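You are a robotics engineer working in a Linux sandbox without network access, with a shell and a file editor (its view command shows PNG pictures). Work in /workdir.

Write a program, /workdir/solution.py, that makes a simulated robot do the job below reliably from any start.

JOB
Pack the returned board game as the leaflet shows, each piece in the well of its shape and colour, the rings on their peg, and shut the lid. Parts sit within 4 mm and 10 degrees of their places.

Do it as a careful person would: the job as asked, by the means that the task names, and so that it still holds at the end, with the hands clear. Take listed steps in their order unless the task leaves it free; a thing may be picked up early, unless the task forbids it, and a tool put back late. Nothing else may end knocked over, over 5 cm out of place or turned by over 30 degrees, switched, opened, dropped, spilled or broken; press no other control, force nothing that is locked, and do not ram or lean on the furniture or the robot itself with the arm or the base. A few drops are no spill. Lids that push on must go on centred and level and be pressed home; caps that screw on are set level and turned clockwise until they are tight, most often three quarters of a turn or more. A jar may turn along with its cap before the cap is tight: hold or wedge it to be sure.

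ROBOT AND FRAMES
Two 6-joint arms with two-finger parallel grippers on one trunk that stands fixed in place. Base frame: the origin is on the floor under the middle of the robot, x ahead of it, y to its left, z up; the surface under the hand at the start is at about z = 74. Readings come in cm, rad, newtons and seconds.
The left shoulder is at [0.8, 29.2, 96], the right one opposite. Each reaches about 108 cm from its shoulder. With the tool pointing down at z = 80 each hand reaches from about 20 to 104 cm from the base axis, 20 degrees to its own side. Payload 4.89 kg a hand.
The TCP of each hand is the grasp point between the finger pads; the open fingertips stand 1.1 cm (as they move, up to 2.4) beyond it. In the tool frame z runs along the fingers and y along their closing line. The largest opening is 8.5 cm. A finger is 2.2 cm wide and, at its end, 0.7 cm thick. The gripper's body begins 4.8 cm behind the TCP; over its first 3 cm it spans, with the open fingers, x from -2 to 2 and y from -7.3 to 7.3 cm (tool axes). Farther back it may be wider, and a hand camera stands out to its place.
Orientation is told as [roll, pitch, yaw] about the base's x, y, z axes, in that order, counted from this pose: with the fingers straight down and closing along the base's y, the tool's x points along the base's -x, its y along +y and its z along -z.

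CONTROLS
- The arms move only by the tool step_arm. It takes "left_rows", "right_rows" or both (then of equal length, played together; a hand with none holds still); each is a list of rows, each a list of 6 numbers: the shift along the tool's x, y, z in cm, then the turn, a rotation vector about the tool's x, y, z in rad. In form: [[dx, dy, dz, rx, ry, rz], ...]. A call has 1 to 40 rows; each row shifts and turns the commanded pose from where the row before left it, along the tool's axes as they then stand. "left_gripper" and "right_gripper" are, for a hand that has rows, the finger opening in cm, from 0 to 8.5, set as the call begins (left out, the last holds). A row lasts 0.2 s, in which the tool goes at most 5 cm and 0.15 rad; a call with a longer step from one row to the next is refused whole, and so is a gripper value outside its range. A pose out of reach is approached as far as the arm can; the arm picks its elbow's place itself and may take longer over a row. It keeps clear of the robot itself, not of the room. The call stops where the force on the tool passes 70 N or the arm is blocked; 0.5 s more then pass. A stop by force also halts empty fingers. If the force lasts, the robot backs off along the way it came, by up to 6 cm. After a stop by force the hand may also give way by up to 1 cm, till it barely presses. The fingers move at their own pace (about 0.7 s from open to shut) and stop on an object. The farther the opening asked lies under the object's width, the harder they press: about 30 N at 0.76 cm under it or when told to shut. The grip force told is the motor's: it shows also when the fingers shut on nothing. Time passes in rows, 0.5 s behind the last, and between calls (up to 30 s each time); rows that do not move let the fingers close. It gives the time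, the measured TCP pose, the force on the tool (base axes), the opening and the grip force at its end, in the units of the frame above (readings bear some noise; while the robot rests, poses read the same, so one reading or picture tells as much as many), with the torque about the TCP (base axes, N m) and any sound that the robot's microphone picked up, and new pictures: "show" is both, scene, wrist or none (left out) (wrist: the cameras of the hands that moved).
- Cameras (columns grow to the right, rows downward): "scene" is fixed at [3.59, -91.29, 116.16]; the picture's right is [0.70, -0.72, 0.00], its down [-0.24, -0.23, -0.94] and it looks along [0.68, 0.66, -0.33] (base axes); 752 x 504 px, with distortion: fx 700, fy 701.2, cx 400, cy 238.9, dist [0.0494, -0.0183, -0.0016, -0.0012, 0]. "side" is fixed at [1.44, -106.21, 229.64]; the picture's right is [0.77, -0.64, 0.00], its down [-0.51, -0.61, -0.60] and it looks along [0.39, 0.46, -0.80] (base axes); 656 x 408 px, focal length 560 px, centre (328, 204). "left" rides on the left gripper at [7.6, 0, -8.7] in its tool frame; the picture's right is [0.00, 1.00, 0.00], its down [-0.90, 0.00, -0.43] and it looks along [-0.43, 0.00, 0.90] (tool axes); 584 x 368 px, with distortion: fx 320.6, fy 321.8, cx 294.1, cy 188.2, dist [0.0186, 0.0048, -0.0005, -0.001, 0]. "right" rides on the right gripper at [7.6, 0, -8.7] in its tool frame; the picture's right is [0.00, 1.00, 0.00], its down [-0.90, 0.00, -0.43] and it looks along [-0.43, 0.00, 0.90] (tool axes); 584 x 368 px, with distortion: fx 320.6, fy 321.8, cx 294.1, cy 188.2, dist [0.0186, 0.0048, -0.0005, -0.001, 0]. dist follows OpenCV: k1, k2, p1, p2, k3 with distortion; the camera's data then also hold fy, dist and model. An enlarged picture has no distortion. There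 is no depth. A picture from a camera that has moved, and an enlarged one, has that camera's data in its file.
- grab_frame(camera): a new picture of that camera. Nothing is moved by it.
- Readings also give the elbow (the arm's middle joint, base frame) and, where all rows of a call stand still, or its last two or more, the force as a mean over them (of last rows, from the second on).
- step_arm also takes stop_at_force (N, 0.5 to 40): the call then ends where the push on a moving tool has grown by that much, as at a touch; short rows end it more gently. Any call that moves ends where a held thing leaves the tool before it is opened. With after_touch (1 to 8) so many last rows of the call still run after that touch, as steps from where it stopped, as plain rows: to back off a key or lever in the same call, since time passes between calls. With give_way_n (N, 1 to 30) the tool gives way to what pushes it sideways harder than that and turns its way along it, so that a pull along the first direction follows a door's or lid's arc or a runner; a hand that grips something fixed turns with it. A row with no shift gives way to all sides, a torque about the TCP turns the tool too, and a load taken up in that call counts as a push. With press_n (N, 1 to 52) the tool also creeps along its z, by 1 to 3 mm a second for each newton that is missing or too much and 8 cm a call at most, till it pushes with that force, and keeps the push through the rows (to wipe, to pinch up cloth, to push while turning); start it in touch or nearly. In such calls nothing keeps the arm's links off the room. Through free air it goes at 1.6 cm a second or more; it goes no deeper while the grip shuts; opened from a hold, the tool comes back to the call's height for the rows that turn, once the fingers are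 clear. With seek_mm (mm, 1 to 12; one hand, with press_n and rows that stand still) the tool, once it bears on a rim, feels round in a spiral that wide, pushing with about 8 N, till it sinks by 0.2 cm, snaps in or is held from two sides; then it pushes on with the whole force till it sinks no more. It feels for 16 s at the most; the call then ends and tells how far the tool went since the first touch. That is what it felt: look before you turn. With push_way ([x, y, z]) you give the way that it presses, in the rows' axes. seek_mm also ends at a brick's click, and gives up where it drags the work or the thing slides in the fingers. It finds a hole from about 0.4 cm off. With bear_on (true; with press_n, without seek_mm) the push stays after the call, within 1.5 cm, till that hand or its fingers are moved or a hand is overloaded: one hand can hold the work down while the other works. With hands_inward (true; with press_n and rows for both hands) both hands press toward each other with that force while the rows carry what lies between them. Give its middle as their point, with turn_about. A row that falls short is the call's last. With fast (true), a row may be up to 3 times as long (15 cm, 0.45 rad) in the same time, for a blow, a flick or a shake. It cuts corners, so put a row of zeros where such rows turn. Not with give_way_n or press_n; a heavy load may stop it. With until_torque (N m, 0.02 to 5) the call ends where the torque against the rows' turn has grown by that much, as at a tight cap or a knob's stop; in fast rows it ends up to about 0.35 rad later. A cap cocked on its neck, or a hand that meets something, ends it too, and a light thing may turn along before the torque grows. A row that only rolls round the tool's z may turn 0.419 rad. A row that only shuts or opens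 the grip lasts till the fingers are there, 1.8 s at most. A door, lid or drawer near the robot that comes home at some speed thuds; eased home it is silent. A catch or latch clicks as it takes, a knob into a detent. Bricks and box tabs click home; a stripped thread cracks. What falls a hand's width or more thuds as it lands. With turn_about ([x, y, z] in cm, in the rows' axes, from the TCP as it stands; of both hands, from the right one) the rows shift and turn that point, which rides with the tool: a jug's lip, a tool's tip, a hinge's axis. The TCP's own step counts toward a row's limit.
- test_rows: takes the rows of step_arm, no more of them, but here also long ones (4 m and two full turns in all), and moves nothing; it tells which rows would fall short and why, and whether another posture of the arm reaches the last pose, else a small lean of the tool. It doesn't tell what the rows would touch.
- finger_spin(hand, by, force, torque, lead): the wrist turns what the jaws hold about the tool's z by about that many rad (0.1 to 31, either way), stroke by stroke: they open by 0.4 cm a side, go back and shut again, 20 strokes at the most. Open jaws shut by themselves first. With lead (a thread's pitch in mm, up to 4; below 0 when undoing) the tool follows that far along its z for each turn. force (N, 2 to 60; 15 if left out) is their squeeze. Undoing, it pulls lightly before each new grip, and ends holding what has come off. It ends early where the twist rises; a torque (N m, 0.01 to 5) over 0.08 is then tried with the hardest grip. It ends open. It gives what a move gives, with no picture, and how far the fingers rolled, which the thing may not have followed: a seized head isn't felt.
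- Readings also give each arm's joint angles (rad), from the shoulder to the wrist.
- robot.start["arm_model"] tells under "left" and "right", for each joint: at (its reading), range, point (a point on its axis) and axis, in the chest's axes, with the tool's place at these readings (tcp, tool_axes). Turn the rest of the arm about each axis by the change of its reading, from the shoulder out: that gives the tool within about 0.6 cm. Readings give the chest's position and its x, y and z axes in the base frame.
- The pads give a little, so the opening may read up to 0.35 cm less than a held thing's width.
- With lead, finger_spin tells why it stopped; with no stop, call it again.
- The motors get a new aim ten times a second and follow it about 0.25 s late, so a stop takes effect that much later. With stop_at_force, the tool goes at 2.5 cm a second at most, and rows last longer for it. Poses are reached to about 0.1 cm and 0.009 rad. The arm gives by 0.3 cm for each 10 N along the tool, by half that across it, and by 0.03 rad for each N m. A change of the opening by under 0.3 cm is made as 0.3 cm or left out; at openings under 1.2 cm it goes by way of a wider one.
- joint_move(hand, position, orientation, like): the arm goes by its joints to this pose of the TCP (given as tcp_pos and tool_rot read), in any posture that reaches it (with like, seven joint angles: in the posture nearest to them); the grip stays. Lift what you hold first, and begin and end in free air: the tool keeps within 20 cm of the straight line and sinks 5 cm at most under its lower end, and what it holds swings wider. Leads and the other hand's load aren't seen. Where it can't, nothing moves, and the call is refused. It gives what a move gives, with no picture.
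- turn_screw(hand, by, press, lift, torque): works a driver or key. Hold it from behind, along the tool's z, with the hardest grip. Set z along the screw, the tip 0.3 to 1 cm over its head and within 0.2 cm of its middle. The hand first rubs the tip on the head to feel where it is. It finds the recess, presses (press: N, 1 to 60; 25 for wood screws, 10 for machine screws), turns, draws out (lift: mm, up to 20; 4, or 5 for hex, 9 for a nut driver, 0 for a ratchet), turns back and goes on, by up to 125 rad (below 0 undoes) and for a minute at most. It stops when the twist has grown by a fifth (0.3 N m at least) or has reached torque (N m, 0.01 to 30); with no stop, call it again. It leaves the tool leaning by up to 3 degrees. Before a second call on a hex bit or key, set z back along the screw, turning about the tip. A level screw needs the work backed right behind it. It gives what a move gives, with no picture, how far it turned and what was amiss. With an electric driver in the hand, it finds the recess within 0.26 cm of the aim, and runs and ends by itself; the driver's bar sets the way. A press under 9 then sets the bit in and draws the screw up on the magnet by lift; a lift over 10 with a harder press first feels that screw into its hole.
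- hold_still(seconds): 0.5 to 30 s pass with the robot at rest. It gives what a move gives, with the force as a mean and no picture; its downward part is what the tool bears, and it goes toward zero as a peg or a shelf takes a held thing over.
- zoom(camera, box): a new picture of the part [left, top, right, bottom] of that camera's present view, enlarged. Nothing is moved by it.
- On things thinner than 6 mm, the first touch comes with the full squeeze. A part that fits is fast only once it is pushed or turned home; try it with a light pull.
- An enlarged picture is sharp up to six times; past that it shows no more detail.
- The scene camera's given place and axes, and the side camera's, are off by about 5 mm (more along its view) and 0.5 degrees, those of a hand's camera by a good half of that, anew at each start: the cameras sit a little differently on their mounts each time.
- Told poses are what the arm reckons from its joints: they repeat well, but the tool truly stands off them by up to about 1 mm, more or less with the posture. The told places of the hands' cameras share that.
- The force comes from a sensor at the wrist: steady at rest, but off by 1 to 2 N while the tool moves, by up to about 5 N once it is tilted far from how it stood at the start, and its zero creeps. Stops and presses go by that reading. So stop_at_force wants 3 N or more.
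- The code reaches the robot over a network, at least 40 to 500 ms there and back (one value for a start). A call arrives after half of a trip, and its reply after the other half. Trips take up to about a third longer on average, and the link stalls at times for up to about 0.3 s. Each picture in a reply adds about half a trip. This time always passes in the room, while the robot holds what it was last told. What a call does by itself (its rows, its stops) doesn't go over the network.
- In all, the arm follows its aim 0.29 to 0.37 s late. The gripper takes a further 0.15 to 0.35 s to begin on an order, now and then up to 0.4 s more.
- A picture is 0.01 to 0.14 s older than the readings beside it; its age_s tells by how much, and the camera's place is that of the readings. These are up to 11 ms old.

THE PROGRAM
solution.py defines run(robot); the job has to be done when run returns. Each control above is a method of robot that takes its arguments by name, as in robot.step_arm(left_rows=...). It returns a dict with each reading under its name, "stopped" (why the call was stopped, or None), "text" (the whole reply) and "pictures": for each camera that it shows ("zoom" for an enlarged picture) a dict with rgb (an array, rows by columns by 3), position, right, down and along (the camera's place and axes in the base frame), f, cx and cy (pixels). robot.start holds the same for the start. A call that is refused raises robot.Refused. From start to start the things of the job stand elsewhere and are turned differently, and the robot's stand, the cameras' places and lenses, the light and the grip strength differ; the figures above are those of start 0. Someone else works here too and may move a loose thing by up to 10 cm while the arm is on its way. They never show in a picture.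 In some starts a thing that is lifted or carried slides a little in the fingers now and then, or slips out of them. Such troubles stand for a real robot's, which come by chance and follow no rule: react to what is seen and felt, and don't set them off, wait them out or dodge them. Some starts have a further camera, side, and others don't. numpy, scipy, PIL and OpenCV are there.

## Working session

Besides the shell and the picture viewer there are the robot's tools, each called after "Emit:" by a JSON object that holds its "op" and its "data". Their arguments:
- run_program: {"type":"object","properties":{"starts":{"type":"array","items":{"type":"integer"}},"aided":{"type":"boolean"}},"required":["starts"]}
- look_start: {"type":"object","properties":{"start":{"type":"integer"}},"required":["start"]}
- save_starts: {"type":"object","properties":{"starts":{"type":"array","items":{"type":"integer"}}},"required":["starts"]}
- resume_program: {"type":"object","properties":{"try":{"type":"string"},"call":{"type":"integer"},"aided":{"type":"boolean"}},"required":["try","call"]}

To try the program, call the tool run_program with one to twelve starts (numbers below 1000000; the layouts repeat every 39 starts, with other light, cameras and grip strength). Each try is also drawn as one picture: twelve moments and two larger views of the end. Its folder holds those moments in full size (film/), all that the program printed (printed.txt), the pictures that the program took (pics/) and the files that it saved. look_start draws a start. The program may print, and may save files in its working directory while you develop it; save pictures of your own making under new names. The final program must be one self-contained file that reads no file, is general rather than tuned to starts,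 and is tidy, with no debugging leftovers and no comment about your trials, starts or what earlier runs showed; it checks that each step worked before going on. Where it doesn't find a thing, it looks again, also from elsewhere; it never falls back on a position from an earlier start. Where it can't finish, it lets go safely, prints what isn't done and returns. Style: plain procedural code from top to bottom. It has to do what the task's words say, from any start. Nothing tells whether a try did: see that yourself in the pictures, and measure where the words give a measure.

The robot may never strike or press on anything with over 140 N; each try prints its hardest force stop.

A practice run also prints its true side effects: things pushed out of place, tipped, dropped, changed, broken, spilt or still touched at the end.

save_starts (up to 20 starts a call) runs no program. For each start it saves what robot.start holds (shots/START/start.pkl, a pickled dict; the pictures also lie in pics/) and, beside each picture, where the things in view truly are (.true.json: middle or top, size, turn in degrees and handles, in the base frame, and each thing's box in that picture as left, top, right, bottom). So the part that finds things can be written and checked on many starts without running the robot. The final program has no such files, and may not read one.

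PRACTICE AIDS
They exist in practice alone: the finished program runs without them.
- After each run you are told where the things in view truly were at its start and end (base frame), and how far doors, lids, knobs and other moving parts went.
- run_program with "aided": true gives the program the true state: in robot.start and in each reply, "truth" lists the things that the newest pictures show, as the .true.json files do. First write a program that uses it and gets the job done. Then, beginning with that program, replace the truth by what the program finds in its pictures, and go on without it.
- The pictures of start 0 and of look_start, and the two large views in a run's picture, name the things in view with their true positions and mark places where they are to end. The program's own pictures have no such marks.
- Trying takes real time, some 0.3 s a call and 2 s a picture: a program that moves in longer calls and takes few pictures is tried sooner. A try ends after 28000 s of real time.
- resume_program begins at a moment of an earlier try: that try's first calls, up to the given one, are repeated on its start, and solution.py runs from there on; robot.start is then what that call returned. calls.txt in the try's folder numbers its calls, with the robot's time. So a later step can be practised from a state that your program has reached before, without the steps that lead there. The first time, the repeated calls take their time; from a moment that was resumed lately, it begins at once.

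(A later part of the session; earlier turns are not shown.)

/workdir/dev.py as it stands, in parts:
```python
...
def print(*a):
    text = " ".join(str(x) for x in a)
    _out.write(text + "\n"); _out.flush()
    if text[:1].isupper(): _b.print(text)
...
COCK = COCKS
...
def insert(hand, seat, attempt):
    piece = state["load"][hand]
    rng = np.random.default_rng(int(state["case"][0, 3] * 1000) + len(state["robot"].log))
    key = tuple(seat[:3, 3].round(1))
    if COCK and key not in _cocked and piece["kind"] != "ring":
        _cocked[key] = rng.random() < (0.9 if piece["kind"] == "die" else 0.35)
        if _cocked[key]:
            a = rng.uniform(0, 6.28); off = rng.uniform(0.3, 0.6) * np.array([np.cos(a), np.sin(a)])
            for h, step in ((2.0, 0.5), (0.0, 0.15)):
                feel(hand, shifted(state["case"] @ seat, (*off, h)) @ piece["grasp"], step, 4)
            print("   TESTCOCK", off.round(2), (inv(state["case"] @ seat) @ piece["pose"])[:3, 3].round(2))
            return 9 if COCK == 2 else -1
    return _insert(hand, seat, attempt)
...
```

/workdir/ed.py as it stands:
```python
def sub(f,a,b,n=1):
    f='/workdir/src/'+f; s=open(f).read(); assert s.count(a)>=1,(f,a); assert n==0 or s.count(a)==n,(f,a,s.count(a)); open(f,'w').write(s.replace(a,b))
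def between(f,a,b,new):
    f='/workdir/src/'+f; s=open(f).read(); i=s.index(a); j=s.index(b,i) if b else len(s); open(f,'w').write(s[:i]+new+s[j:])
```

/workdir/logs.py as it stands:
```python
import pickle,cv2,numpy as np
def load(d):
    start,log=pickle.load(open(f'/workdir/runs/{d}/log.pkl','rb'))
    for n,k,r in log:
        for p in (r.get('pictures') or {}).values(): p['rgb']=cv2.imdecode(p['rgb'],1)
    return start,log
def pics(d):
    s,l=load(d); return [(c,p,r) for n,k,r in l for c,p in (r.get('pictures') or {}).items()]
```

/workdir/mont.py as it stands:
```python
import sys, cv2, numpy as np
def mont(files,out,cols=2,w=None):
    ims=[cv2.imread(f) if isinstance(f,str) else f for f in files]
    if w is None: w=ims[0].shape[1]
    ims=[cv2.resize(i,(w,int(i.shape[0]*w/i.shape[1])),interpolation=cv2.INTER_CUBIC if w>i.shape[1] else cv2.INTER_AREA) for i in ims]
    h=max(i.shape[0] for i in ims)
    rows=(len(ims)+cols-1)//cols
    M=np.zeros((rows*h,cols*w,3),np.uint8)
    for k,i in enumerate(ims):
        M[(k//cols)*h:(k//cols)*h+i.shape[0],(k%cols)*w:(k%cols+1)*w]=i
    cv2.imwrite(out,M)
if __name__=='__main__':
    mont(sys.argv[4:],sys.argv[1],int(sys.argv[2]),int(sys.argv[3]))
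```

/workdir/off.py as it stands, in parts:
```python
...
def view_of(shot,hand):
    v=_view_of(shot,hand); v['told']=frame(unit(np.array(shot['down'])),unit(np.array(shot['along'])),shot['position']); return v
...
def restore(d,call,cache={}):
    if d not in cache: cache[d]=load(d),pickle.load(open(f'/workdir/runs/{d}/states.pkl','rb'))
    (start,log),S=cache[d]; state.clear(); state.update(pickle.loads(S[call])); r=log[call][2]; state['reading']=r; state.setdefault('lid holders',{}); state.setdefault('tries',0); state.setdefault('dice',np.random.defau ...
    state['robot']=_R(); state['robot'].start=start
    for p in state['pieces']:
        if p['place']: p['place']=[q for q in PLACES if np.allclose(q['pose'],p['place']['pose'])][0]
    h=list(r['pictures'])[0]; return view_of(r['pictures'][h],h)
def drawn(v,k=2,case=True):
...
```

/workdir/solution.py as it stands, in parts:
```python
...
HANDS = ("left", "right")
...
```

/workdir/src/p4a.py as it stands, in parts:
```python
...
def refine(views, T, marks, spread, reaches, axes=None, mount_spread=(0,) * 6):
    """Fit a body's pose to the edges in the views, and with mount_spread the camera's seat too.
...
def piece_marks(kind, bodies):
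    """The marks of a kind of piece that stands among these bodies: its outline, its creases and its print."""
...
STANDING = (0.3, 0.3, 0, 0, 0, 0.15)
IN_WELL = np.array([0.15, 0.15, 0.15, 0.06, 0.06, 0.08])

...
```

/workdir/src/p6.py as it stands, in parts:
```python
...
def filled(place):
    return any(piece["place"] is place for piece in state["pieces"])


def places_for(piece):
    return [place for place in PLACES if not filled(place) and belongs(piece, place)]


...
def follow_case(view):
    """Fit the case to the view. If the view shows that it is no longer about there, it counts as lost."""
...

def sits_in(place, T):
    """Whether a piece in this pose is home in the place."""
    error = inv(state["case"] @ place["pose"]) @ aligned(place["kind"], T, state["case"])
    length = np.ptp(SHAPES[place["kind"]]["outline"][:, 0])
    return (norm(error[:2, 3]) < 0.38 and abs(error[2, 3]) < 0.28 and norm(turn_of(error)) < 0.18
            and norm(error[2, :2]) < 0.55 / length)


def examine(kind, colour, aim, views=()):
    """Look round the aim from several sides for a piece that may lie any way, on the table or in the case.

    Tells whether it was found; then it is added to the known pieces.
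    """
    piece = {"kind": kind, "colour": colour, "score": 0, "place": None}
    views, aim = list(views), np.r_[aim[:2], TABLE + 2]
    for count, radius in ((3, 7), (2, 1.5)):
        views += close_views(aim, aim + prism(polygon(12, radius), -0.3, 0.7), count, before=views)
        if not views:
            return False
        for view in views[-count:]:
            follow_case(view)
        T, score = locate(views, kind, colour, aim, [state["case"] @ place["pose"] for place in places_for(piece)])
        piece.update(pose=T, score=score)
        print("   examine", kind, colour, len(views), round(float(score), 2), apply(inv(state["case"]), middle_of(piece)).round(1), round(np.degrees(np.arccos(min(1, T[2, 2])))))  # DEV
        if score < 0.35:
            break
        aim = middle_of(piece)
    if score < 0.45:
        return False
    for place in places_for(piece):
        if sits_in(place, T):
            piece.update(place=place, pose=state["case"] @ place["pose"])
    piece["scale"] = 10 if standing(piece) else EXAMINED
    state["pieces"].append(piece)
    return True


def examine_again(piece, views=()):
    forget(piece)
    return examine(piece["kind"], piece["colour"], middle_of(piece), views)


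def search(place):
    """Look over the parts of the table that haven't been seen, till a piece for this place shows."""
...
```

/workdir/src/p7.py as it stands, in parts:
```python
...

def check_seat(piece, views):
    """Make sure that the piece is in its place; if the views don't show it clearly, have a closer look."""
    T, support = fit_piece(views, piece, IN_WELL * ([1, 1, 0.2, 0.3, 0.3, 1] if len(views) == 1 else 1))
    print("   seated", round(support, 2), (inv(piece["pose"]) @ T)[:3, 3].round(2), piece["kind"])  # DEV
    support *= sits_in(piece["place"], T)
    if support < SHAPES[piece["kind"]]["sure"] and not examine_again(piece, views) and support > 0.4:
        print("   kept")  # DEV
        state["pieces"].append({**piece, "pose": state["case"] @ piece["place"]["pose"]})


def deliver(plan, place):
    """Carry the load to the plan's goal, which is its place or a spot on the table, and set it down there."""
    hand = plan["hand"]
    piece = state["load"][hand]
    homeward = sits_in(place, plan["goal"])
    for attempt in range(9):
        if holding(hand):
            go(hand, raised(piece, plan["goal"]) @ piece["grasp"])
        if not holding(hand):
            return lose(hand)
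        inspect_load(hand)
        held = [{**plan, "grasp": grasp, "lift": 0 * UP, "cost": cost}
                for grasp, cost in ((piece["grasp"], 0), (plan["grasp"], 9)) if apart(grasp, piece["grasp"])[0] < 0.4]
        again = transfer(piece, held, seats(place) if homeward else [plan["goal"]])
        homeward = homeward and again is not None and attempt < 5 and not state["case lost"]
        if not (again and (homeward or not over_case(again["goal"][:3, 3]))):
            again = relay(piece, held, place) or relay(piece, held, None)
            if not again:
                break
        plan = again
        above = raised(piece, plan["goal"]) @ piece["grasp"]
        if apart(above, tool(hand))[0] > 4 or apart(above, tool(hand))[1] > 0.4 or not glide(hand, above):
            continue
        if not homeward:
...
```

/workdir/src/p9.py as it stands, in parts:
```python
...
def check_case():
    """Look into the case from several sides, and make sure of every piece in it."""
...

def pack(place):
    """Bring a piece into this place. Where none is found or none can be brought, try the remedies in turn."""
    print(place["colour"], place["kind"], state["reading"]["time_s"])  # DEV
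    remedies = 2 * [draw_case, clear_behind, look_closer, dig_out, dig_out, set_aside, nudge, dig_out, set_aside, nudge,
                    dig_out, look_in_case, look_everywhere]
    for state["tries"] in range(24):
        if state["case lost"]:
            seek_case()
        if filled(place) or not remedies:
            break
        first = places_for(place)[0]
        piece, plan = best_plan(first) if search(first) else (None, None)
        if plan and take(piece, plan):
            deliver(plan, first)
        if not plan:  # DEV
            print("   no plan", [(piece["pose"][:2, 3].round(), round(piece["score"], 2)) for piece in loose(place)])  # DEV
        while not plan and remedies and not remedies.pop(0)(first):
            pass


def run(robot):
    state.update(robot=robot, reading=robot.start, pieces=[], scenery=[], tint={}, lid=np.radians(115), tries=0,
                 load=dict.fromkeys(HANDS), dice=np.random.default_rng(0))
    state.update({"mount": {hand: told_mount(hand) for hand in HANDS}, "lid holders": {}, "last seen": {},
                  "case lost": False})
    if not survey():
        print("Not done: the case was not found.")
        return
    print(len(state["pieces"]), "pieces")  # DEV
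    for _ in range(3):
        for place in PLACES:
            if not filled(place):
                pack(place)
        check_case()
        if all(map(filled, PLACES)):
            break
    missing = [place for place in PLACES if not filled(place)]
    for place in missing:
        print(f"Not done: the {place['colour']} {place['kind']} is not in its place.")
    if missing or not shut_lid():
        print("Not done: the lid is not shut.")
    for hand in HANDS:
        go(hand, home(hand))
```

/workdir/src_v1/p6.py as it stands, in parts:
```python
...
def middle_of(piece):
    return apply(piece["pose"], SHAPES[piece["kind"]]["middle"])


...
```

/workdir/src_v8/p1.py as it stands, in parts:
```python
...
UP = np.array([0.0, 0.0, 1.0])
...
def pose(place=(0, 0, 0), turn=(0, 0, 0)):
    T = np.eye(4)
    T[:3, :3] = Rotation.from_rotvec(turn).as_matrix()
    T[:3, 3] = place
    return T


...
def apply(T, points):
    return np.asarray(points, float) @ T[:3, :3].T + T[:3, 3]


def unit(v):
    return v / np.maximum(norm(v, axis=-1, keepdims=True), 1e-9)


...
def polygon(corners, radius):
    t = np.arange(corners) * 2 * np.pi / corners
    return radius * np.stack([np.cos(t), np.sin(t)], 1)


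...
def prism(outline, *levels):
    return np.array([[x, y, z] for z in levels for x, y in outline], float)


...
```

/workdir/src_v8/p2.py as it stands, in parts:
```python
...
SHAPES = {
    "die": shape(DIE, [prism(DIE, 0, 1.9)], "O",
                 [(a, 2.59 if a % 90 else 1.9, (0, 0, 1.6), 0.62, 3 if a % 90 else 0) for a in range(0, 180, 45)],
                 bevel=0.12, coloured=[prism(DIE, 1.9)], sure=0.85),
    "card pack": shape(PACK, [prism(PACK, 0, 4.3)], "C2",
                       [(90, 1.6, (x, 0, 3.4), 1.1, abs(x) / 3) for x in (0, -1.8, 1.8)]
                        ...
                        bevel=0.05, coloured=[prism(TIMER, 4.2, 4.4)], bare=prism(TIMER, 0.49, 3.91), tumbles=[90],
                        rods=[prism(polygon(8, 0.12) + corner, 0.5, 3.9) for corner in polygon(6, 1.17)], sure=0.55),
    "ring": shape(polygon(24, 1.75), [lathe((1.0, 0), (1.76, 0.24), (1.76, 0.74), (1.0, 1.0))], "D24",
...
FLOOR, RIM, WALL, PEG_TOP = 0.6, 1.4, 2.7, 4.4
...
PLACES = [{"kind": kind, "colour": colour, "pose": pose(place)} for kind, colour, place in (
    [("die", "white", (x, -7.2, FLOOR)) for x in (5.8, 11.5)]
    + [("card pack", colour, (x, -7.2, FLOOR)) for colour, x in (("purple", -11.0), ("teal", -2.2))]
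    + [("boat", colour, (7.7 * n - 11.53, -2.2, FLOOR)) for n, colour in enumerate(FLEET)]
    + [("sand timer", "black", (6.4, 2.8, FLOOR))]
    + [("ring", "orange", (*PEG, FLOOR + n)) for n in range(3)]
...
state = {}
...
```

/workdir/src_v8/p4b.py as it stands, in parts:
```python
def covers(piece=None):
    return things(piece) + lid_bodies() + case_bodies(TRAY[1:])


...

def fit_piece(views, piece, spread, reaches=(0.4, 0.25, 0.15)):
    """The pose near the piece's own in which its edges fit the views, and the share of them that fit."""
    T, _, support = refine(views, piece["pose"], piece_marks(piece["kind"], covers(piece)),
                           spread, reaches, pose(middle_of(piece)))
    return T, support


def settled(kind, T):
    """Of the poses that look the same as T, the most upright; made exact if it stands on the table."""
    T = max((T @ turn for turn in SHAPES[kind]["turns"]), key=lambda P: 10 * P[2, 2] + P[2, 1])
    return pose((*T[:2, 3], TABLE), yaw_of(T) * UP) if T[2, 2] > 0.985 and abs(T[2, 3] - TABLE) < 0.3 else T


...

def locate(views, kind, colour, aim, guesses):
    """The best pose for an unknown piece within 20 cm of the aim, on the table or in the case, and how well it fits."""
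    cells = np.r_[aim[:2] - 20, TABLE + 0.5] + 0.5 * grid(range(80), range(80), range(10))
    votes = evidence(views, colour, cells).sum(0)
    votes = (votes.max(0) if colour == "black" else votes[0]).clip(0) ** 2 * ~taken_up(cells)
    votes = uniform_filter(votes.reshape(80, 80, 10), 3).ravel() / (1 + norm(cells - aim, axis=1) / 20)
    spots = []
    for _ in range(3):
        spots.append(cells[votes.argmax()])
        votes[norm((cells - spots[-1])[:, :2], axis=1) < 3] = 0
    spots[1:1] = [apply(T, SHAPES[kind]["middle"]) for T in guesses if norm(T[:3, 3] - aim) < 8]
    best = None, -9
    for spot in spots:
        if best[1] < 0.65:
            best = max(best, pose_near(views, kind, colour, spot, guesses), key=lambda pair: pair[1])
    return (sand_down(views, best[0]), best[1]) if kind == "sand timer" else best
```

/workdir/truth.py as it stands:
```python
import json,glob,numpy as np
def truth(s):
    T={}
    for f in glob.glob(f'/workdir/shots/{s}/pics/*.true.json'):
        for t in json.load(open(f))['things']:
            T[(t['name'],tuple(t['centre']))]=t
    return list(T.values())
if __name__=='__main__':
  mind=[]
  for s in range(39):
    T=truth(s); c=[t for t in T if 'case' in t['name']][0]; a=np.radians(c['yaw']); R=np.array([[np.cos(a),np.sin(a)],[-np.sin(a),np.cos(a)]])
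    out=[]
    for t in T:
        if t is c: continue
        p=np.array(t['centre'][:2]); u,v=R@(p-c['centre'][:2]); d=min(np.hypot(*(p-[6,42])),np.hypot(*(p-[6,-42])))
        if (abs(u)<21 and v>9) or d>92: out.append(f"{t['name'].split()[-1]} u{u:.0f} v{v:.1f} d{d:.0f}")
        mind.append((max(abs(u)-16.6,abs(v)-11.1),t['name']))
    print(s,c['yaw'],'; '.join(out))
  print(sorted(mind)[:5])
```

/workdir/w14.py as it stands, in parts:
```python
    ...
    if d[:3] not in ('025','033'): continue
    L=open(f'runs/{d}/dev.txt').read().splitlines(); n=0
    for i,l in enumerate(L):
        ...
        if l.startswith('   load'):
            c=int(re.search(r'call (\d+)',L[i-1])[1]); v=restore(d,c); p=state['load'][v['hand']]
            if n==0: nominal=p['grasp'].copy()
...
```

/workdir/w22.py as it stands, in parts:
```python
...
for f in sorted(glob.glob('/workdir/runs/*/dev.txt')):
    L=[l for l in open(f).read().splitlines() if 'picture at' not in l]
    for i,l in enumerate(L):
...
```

```bash
cd /workdir && cat > w23.py <<'E'
exec(open('off.py').read())
import re,os
# labelled seat checks: the view after each release, and the last three views
out=[]
def slim(v):
    shot=dict(v['lens']); shot['rgb']=cv2.imencode('.png',shot['rgb'])[1]
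    return dict(shot=shot,hand=v['hand'],reading={k:x for k,x in state['reading'].items() if k not in('pictures','text','truth')})
def label(log,c,place):
    T=state['case']@place['pose']; mid=apply(T,SHAPES[place['kind']]['middle'])
    word={'island':'island','ring':'ring','beacon':'beacon'}.get(place['kind'],place['kind'])
    ts=[t for t in log[c][2].get('truth',[]) if (word in t['name'] or place['kind']=='beacon' and 'light' in t['name'])]
    if not ts: return None
    t=min(ts,key=lambda t:norm(np.array(t['centre'])-mid)); d=np.array(t['centre'])-mid
    return (d,t['tilt']) if norm(d)<5 else None
names=set()
for d in sorted(os.listdir('runs')):
    if d[:3] not in sys.argv[1:]: continue
    start,log=load(d); S=pickle.load(open(f'runs/{d}/states.pkl','rb')); calls=sorted(S); before=set()
    restore.__defaults__[0][d]=(start,log),S
    for c in calls:
        names|={t['name'] for t in log[c][2].get('truth',[])}
        v=restore(d,c); now={i for i,p in enumerate(PLACES) if filled(p)}
        for i in now-before:
            follow_case(v); piece=[p for p in state['pieces'] if p['place'] is PLACES[i]][0]
            s={k:state[k] for k in ('mount','tint','case','lid','pieces','scenery')}
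            out.append(dict(run=d,call=c,i=i,n=[p is piece for p in state['pieces']].index(True),views=[slim(v)],state=pickle.loads(pickle.dumps(s)),label=label(log,c,PLACES[i])))
        before=now
    if len(before)==19 or d[-2:]=='68':
        V=[];SV=[]
        L=open(f'runs/{d}/dev.txt').read().splitlines(); k=([i for i,l in enumerate(L) if l.startswith('   lid ')]+[len(L)])[0]
        cs=[int(re.search(r'call (\d+)',l)[1]) for l in L[:k] if 'picture at' in l][-3:]
        for c in cs: V.append(restore(d,c)); SV.append(slim(V[-1]))
        follow_case(V[-1]); s=pickle.loads(pickle.dumps({k:state[k] for k in ('mount','tint','case','lid','pieces','scenery')}))
        for n,p in enumerate(state['pieces']):
            if p['place']: out.append(dict(run=d,call=c,i=[q is p['place'] for q in PLACES].index(True),n=n,views=SV,state=s,label=next(filter(None,(label(log,c,p['place']) for c in cs[::-1])),None)))
    restore.__defaults__[0].clear()
pickle.dump(out,open('seats_'+'_'.join(sys.argv[1:])+'.pkl','wb')); print(len(out),names)
E
export OMP_NUM_THREADS=1; python3 w23.py 034 | grep -v "^   case"
```

```text
262 {'yellow boat', 'blue boat', 'red boat', 'sand timer', 'teal card pack', 'island tile', 'white die', 'wooden game case', 'purple card pack', 'life ring', 'green boat'}
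```

```bash
cd /workdir && cat > sc.py <<'E'
exec(open('off.py').read())
def sc_load(e):
    state.clear(); state.update(pickle.loads(pickle.dumps(e['state']))); state['lid holders']={}; V=[]
    for s in e['views']:
        state['reading']=s['reading']; shot=dict(s['shot']); shot['rgb']=cv2.imdecode(shot['rgb'],1); V.append(view_of(shot,s['hand']))
    p=state['pieces'][e['n']]; p['place']=PLACES[e['i']]; return V,p
def bad(e):
    if e['label'] is None: return None
    d,t=e['label']; return norm(d[:2])>0.45 or abs(d[2])>0.25 or min(t%90,-t%90)>7 or (t>45 and PLACES[e['i']]['kind'] not in('die','ring'))
E
cat > w24.py <<'E'
exec(open('sc.py').read())
E=pickle.load(open(sys.argv[2],'rb')); out=[]
def cocked(piece):
    outline=SHAPES[piece['kind']]['outline']
    for way in prism(polygon(6 if len(outline)==6 else 4 if len(outline)<6 else 8,1),0)@pose(turn=np.pi/6*UP*(len(outline)==6))[:3,:3]:
        reach=outline@way[:2]; pivot=way*reach.min()
        yield piece['pose']@pose(pivot+0.4*way,np.arcsin(0.8/np.ptp(reach))*np.cross(way,UP))@pose(-pivot)
for k,e in enumerate(E):
    if k%2!=int(sys.argv[1]): continue
    V,p=sc_load(e)
    if p['kind']=='ring': continue
    sp=IN_WELL*([1,1,0.2,0.3,0.3,1] if len(V)==1 else 1)
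    T,s=fit_piece(V,p,sp); ok=sits_in(p['place'],T)
    n=sum(len(piece_marks(p['kind'],covers(p))(v,p['pose'])) for v in V)
    T2,s2=fit_piece(V,p,(0.15,0.15,0,0,0,0.08)); ok2=sits_in(p['place'],T2)
    C=[fit_piece(V,{**p,'pose':P} if 0 else p.update(pose=P) or p,(0.15,0.15,0,0,0,0.08)) for P in list(cocked(p))]
    out.append(dict(k=k,s=s,ok=ok,s2=s2,ok2=ok2,c=max(c[1] for c in C),n=n))
pickle.dump(out,open(f'/tmp/w24_{sys.argv[1]}.pkl','wb'))
E
cat > w25.py <<'E'
exec(open('sc.py').read())
E=pickle.load(open(sys.argv[1],'rb'))
O=sorted(pickle.load(open('/tmp/w24_0.pkl','rb'))+pickle.load(open('/tmp/w24_1.pkl','rb')),key=lambda o:o['k'])
for nv in (1,3):
  for kind in SHAPES:
    S=[o for o in O if PLACES[E[o['k']]['i']]['kind']==kind and len(E[o['k']]['views'])==nv]
    if not S: continue
    for lab in (False,True,None):
        X=[o for o in S if bad(E[o['k']])==lab]
        if not X: continue
        print(nv,kind,{False:'good',True:'BAD',None:'?'}[lab],len(X),'old pass',sum(o['s']*o['ok']>=SHAPES[kind]['sure'] for o in X))
        print('    ',' '.join('%d/%d'%(100*o['s2']*o['ok2'],100*o['c']) for o in sorted(X,key=lambda o:(o['s2']*o['ok2']-o['c'])*(-1 if lab else 1))[:14]))
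E
export OMP_NUM_THREADS=1; time (python3 w24.py 0 seats_034.pkl & python3 w24.py 1 seats_034.pkl; wait); python3 w25.py seats_034.pkl
```

```text
1 die good 4 old pass 4
     100/85 105/87 105/75 105/75
1 die BAD 12 old pass 3
     97/95 51/53 57/61 55/61 89/100 87/98 50/62 50/68 59/91 59/102 61/105 55/110
1 card pack good 9 old pass 9
     98/97 101/93 96/87 101/90 99/84 97/79 97/79 84/59 101/75
1 card pack BAD 7 old pass 0
     39/34 66/64 50/49 36/52 51/69 17/41 0/36
1 boat good 23 old pass 23
     94/84 93/82 100/88 97/85 97/83 96/80 96/79 96/78 99/81 101/83 96/77 96/77 103/84 94/75
1 boat BAD 7 old pass 1
     44/47 33/45 33/45 33/48 83/99 30/51 38/98
1 sand timer good 4 old pass 3
     50/27 75/29 79/28 81/24
1 sand timer BAD 4 old pass 0
     42/37 11/37 16/43 28/57
1 island good 16 old pass 16
     97/82 85/61 102/77 83/58 100/73 89/50 94/54 96/56 104/63 101/57 103/56 103/57 103/56 105/56
1 island BAD 7 old pass 0
     30/42 50/64 46/62 54/71 52/70 60/86 43/74
1 beacon ? 32 old pass 21
     44/92 28/66 20/51 36/54 26/43 38/50 25/36 45/54 48/49 48/48 51/43 82/59 64/37 81/54
3 die good 4 old pass 4
     103/91 92/74 97/76 105/81
3 die BAD 8 old pass 2
     61/51 57/56 41/57 83/109 61/90 68/99 65/105 62/103
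3 card pack good 8 old pass 8
     73/62 94/81 96/77 91/68 98/74 90/64 93/66 99/57
3 card pack BAD 4 old pass 0
     42/44 40/47 29/41 0/44
3 boat good 19 old pass 19
     82/73 89/79 81/71 74/62 82/69 81/68 85/72 95/81 84/69 85/69 88/71 95/77 90/71 97/77
3 boat BAD 5 old pass 0
     52/43 57/58 47/52 52/86 40/88
3 sand timer good 4 old pass 4
     55/30 58/29 75/40 76/35
3 sand timer BAD 2 old pass 0
     35/40 32/45
3 island good 12 old pass 12
     93/81 99/79 98/76 90/68 98/75 98/74 100/75 98/72 100/72 99/71 100/70 101/70
3 island BAD 5 old pass 0
     35/40 60/79 62/85 65/88 50/84
3 beacon ? 24 old pass 20
     40/99 30/45 52/49 49/42 75/50 83/51 90/55 78/42 79/40 87/47 94/54 79/38 92/51 83/41
real	0m17.916s
user	0m35.153s
sys	0m0.258s
```

```bash
cd /workdir && grep -n "fit_piece(\|IN_WELL" src/*.py | cut -c1-170; python3 - <<'E'
from ed import *
between('p4b.py','def fit_piece(','def settled(','''def fit_piece(views, piece, spread, start=None):
    """The pose near the piece's own, or near the start, in which its edges fit the views, and the share that fit."""
    T, _, support = refine(views, piece["pose"] if start is None else start, piece_marks(piece["kind"], covers(piece)),
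                           spread, (0.4, 0.25, 0.15), pose(middle_of(piece)))
    return T, support


''')
sub('p4a.py','IN_WELL = np.array([0.15, 0.15, 0.15, 0.06, 0.06, 0.08])','IN_WELL = (0.15, 0.15, 0, 0, 0, 0.08)')
sub('p6.py','''def sits_in(place, T):''','''def cocked(place):
    """The poses in which a piece has one edge on the floor of this place's well and the other on the rim."""
    outline, poses = SHAPES[place["kind"]]["outline"], []
    for way in np.cross(prism(unit(np.roll(outline, -1, 0) - outline), 0), UP) if place["kind"] != "ring" else ():
        reach = outline @ way[:2]
        tilt = pose((reach.min() + 0.4) * way, np.arcsin((RIM - FLOOR) / np.ptp(reach)) * np.cross(way, UP))
        poses.append(state["case"] @ place["pose"] @ tilt @ pose(-reach.min() * way))
    return poses


def sits_in(place, T):''')
sub('p6.py','''        T, score = locate(views, kind, colour, aim, [state["case"] @ place["pose"] for place in places_for(piece)])
''','''        guesses = [T for place in places_for(piece) for T in [state["case"] @ place["pose"], *cocked(place)]]
        T, score = locate(views, kind, colour, aim, guesses)
''')
sub('p6.py','''        T, score = locate(views, kind, colour, aim, guesses)
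''','''        T, score = locate(views, kind, colour, aim, places_for(piece))
''')
sub('p6.py','''        guesses = [T for place in places_for(piece) for T in [state["case"] @ place["pose"], *cocked(place)]]
''','')
sub('p4b.py','def locate(views, kind, colour, aim, guesses):','def locate(views, kind, colour, aim, places):')
sub('p4b.py','''    spots[1:1] = [apply(T, SHAPES[kind]["middle"]) for T in guesses if norm(T[:3, 3] - aim) < 8]
''','''    guesses = [state["case"] @ place["pose"] for place in places]
    spots[1:1] = [apply(T, SHAPES[kind]["middle"]) for T in guesses if norm(T[:3, 3] - aim) < 8]
    guesses += [T for place in places for T in cocked(place)]
''')
between('p7.py','def check_seat(','def deliver(','''def check_seat(piece, views):
    """Make sure that the piece is in its place; if the views don't show it clearly, have a closer look."""
    T, support = fit_piece(views, piece, IN_WELL)
    rival = max((fit_piece(views, piece, IN_WELL, start)[1] for start in cocked(piece["place"])), default=0)
    print("   seated", round(support, 2), round(rival, 2), (inv(piece["pose"]) @ T)[:2, 3].round(2), piece["kind"])  # DEV
    support *= sits_in(piece["place"], T)
    if (support < max(SHAPES[piece["kind"]]["sure"], rival + 0.04) and not examine_again(piece, views)
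            and support > max(0.4, rival)):
        print("   kept")  # DEV
        state["pieces"].append({**piece, "pose": state["case"] @ piece["place"]["pose"]})


''')
s=open('w24.py').read()
a=s.index('def cocked'); b=s.index('for k,e in')
s=s[:a]+s[b:]
s=s.replace("    if p['kind']=='ring': continue\n","").replace("sp=IN_WELL*([1,1,0.2,0.3,0.3,1] if len(V)==1 else 1)","sp=np.array([0.15, 0.15, 0.15, 0.06, 0.06, 0.08])*([1,1,0.2,0.3,0.3,1] if len(V)==1 else 1)")
s=s.replace("C=[fit_piece(V,{**p,'pose':P} if 0 else p.update(pose=P) or p,(0.15,0.15,0,0,0,0.08)) for P in list(cocked(p))]","C=[fit_piece(V,p,IN_WELL,P) for P in cocked(p['place'])]+[(0,0)]")
open('w24.py','w').write(s)
s=open('w25.py').read().replace("for o in X))","for o in X),'new pass',sum(o['s2']*o['ok2']>=max(SHAPES[kind]['sure'],o['c']+0.04) for o in X))").replace("S=[o for o in O if ","S=[o for o in O if o['n']>25*(nv>1) and ")
open('w25.py','w').write(s)
E
export OMP_NUM_THREADS=1; python3 w23.py 033 025 | grep -v "^   case"; time (python3 w24.py 0 seats_033_025.pkl & python3 w24.py 1 seats_033_025.pkl; wait); python3 w25.py seats_033_025.pkl
```

```text
src/p4a.py:282:IN_WELL = np.array([0.15, 0.15, 0.15, 0.06, 0.06, 0.08])
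src/p4b.py:50:def fit_piece(views, piece, spread, reaches=(0.4, 0.25, 0.15)):
src/p4b.py:99:    fits = [fit_piece(views, {"kind": kind, "pose": T}, (0.25, 0.25, 0.25, 0.12, 0.12, 0.12)) for T in starts]
src/p6.py:81:                and coloured_share(view, piece) < 0.25 and fit_piece([view], piece, STANDING)[1] < 0.5):
src/p7.py:55:        T, support = fit_piece([view], piece, STANDING if standing(piece) else (0.2, 0.2, 0.02, 0.02, 0.02, 0.05))
src/p7.py:165:    T, support = fit_piece(views, piece, IN_WELL * ([1, 1, 0.2, 0.3, 0.3, 1] if len(views) == 1 else 1))
918 set()
1 die ? 50 old pass 50 new pass 47
     93/99 93/95 95/95 105/100 105/100 105/99 105/98 105/98 105/98 100/92 99/91 105/97 105/97 105/97
1 card pack ? 48 old pass 48 new pass 47
     91/95 101/97 101/96 101/96 101/96 100/93 90/83 92/85 100/92 101/93 91/83 101/92 100/91 89/80
1 boat ? 96 old pass 96 new pass 96
     95/86 79/70 94/80 93/79 96/81 94/79 96/81 96/80 96/79 95/77 82/64 95/76 103/84 97/78
1 sand timer ? 24 old pass 23 new pass 23
     71/64 43/22 63/30 81/40 66/25 81/39 83/38 80/32 84/36 82/33 78/28 83/33 79/28 78/27
1 ring ? 72 old pass 71 new pass 71
     64/0 80/0 80/0 81/0 81/0 82/0 82/0 83/0 84/0 85/0 85/0 85/0 87/0 87/0
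1 island ? 72 old pass 72 new pass 72
     90/82 77/62 100/83 78/60 75/57 96/77 75/55 71/51 103/82 102/80 80/58 76/54 78/53 91/66
1 beacon ? 96 old pass 95 new pass 93
     60/55 73/55 71/53 61/42 86/67 81/60 85/63 69/47 80/56 89/65 74/49 70/45 80/54 66/40
3 die ? 48 old pass 46 new pass 46
     74/101 74/89 97/82 96/79 105/87 102/83 101/81 104/83 92/70 98/76 96/74 104/80 104/80 98/73
3 card pack ? 48 old pass 48 new pass 48
     91/76 85/68 71/54 87/67 96/74 91/68 91/67 91/68 87/62 94/70 94/70 93/67 95/70 95/69
3 boat ? 96 old pass 96 new pass 95
     67/61 83/72 79/68 77/65 85/72 91/77 89/75 83/69 68/53 77/61 83/68 81/66 82/66 78/61
3 sand timer ? 23 old pass 22 new pass 19
     51/34 54/36 53/30 60/36 51/26 57/28 64/34 64/34 57/27 67/35 66/34 65/32 64/28 69/33
3 ring ? 72 old pass 61 new pass 57
     41/0 45/0 48/0 51/0 52/0 53/0 53/0 57/0 60/0 60/0 62/0 62/0 64/0 65/0
3 island ? 72 old pass 72 new pass 72
     97/79 98/79 99/78 96/75 98/77 98/76 99/76 98/75 96/74 99/76 99/76 98/75 99/76 98/74
3 beacon ? 96 old pass 96 new pass 96
     93/55 91/53 81/43 89/50 91/51 91/52 86/46 86/47 85/45 87/47 84/44 88/48 86/45 96/55
real	1m19.491s
user	2m33.938s
sys	0m0.661s
```

```bash
cd /workdir && python3 - <<'E'
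from ed import *
sub('p2.py','sure=0.55)','sure=0.5)')
sub('p7.py','''        homeward = homeward and again is not None and attempt < 5 and not state["case lost"]
''','''        state["blocked"] |= homeward and attempt > 4
        homeward = homeward and again is not None and not state["blocked"] and not state["case lost"]
''')
sub('p9.py','''        if not plan:  # DEV
''','''        if state["blocked"]:
            state["blocked"], done = False, list(filter(filled, PLACES))
            check_case()
            for earlier in done:
                pack(earlier)
        if not plan:  # DEV
''')
sub('p9.py','''    print(place["colour"], place["kind"], state["reading"]["time_s"])  # DEV
''','''    print(place["colour"], place["kind"], state["reading"]["time_s"]) if not filled(place) else 0  # DEV
''')
sub('p9.py','''            if not filled(place):
                pack(place)
''','''            pack(place)
''')
sub('p9.py','''load=dict.fromkeys(HANDS), dice=np.random.default_rng(0))''','''load=dict.fromkeys(HANDS), blocked=False, dice=np.random.default_rng(0))''')
s=open('dev.py').read()
s=s.replace('return 9 if COCK == 2 else -1','return 9 if COCK == 2 or rng.random() < 0.7 else -1').replace('(0.9 if piece["kind"] == "die" else 0.35)','(0.6 if piece["kind"] == "die" else 0.2)')
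open('dev.py','w').write(s)
E
sed -n '/^def pack/,$p' src/p9.py; COCK=1 BUDGET=1500 ./mk.sh; grep -n "^COCK" solution.py; grep -h "^   grip" runs/034*/dev.txt | awk '{print $2}' | sort -n | head -12 | tr '\n' ' '; grep -h "^   down" runs/034_start{79,61,82,73}/dev.txt | sed 's/.*\[//' | awk '{print $3,$4}' | tr '\n' ';'
```

```text
def pack(place):
    """Bring a piece into this place. Where none is found or none can be brought, try the remedies in turn."""
    print(place["colour"], place["kind"], state["reading"]["time_s"]) if not filled(place) else 0  # DEV
    remedies = 2 * [draw_case, clear_behind, look_closer, dig_out, dig_out, set_aside, nudge, dig_out, set_aside, nudge,
                    dig_out, look_in_case, look_everywhere]
    for state["tries"] in range(24):
        if state["case lost"]:
            seek_case()
        if filled(place) or not remedies:
            break
        first = places_for(place)[0]
        piece, plan = best_plan(first) if search(first) else (None, None)
        if plan and take(piece, plan):
            deliver(plan, first)
        if state["blocked"]:
            state["blocked"], done = False, list(filter(filled, PLACES))
            check_case()
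            for earlier in done:
                pack(earlier)
        if not plan:  # DEV
            print("   no plan", [(piece["pose"][:2, 3].round(), round(piece["score"], 2)) for piece in loose(place)])  # DEV
        while not plan and remedies and not remedies.pop(0)(first):
            pass


def run(robot):
    state.update(robot=robot, reading=robot.start, pieces=[], scenery=[], tint={}, lid=np.radians(115), tries=0,
                 load=dict.fromkeys(HANDS), blocked=False, dice=np.random.default_rng(0))
    state.update({"mount": {hand: told_mount(hand) for hand in HANDS}, "lid holders": {}, "last seen": {},
                  "case lost": False})
    if not survey():
        print("Not done: the case was not found.")
        return
    print(len(state["pieces"]), "pieces")  # DEV
    for _ in range(3):
        for place in PLACES:
            pack(place)
        check_case()
        if all(map(filled, PLACES)):
            break
    missing = [place for place in PLACES if not filled(place)]
    for place in missing:
        print(f"Not done: the {place['colour']} {place['kind']} is not in its place.")
    if missing or not shut_lid():
        print("Not done: the lid is not shut.")
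    for hand in HANDS:
        go(hand, home(hand))
2278:COCK = 1
0.0 0.25 0.51 0.53 0.55 0.56 0.6 0.61 0.61 0.62 0.62 0.64 0.03] 0.0;-0.07] 0.1;0.02] 0.01;-0.06] 0.09;-0.01] 0.0;0. ];0.02] 0.02;0. ];0.01] 0.0;0.03] 0.01;0.01] 0.01;-0.14] 0.17;0.01] 0.0;0.01] 0.01;-0.01] 0.0;-0. ];0.01] 0.0;-0.02] 0.01;0. ];0. ];0.05] 0.0;0. ];0.01] 0.0;0.01] 0.0;-0.02] 0.0;0. ];-0.01] 0.01;0.01] 0.0;0.04] 0.01;0.03] 0.01;0.02] 0.0;-0. ];0. ];-0.03] 0.0;0.02] 0.0;0.02] 0.0;0.05] 0.0;0.01] 0.01;0.01] 0.0;-0.02] 0.01;0.01] 0.02;-0.07] 0.0;-0.02] 0.0;-0. ];-0.02] 0.0;0. ];-0.01] 0.01;0. ];-0.02] 0.0;0. ];0.03] 0.0;0.02] 0.0;0.01] 0.05;-0.02] 0.0;-0.01] 0.01;
```

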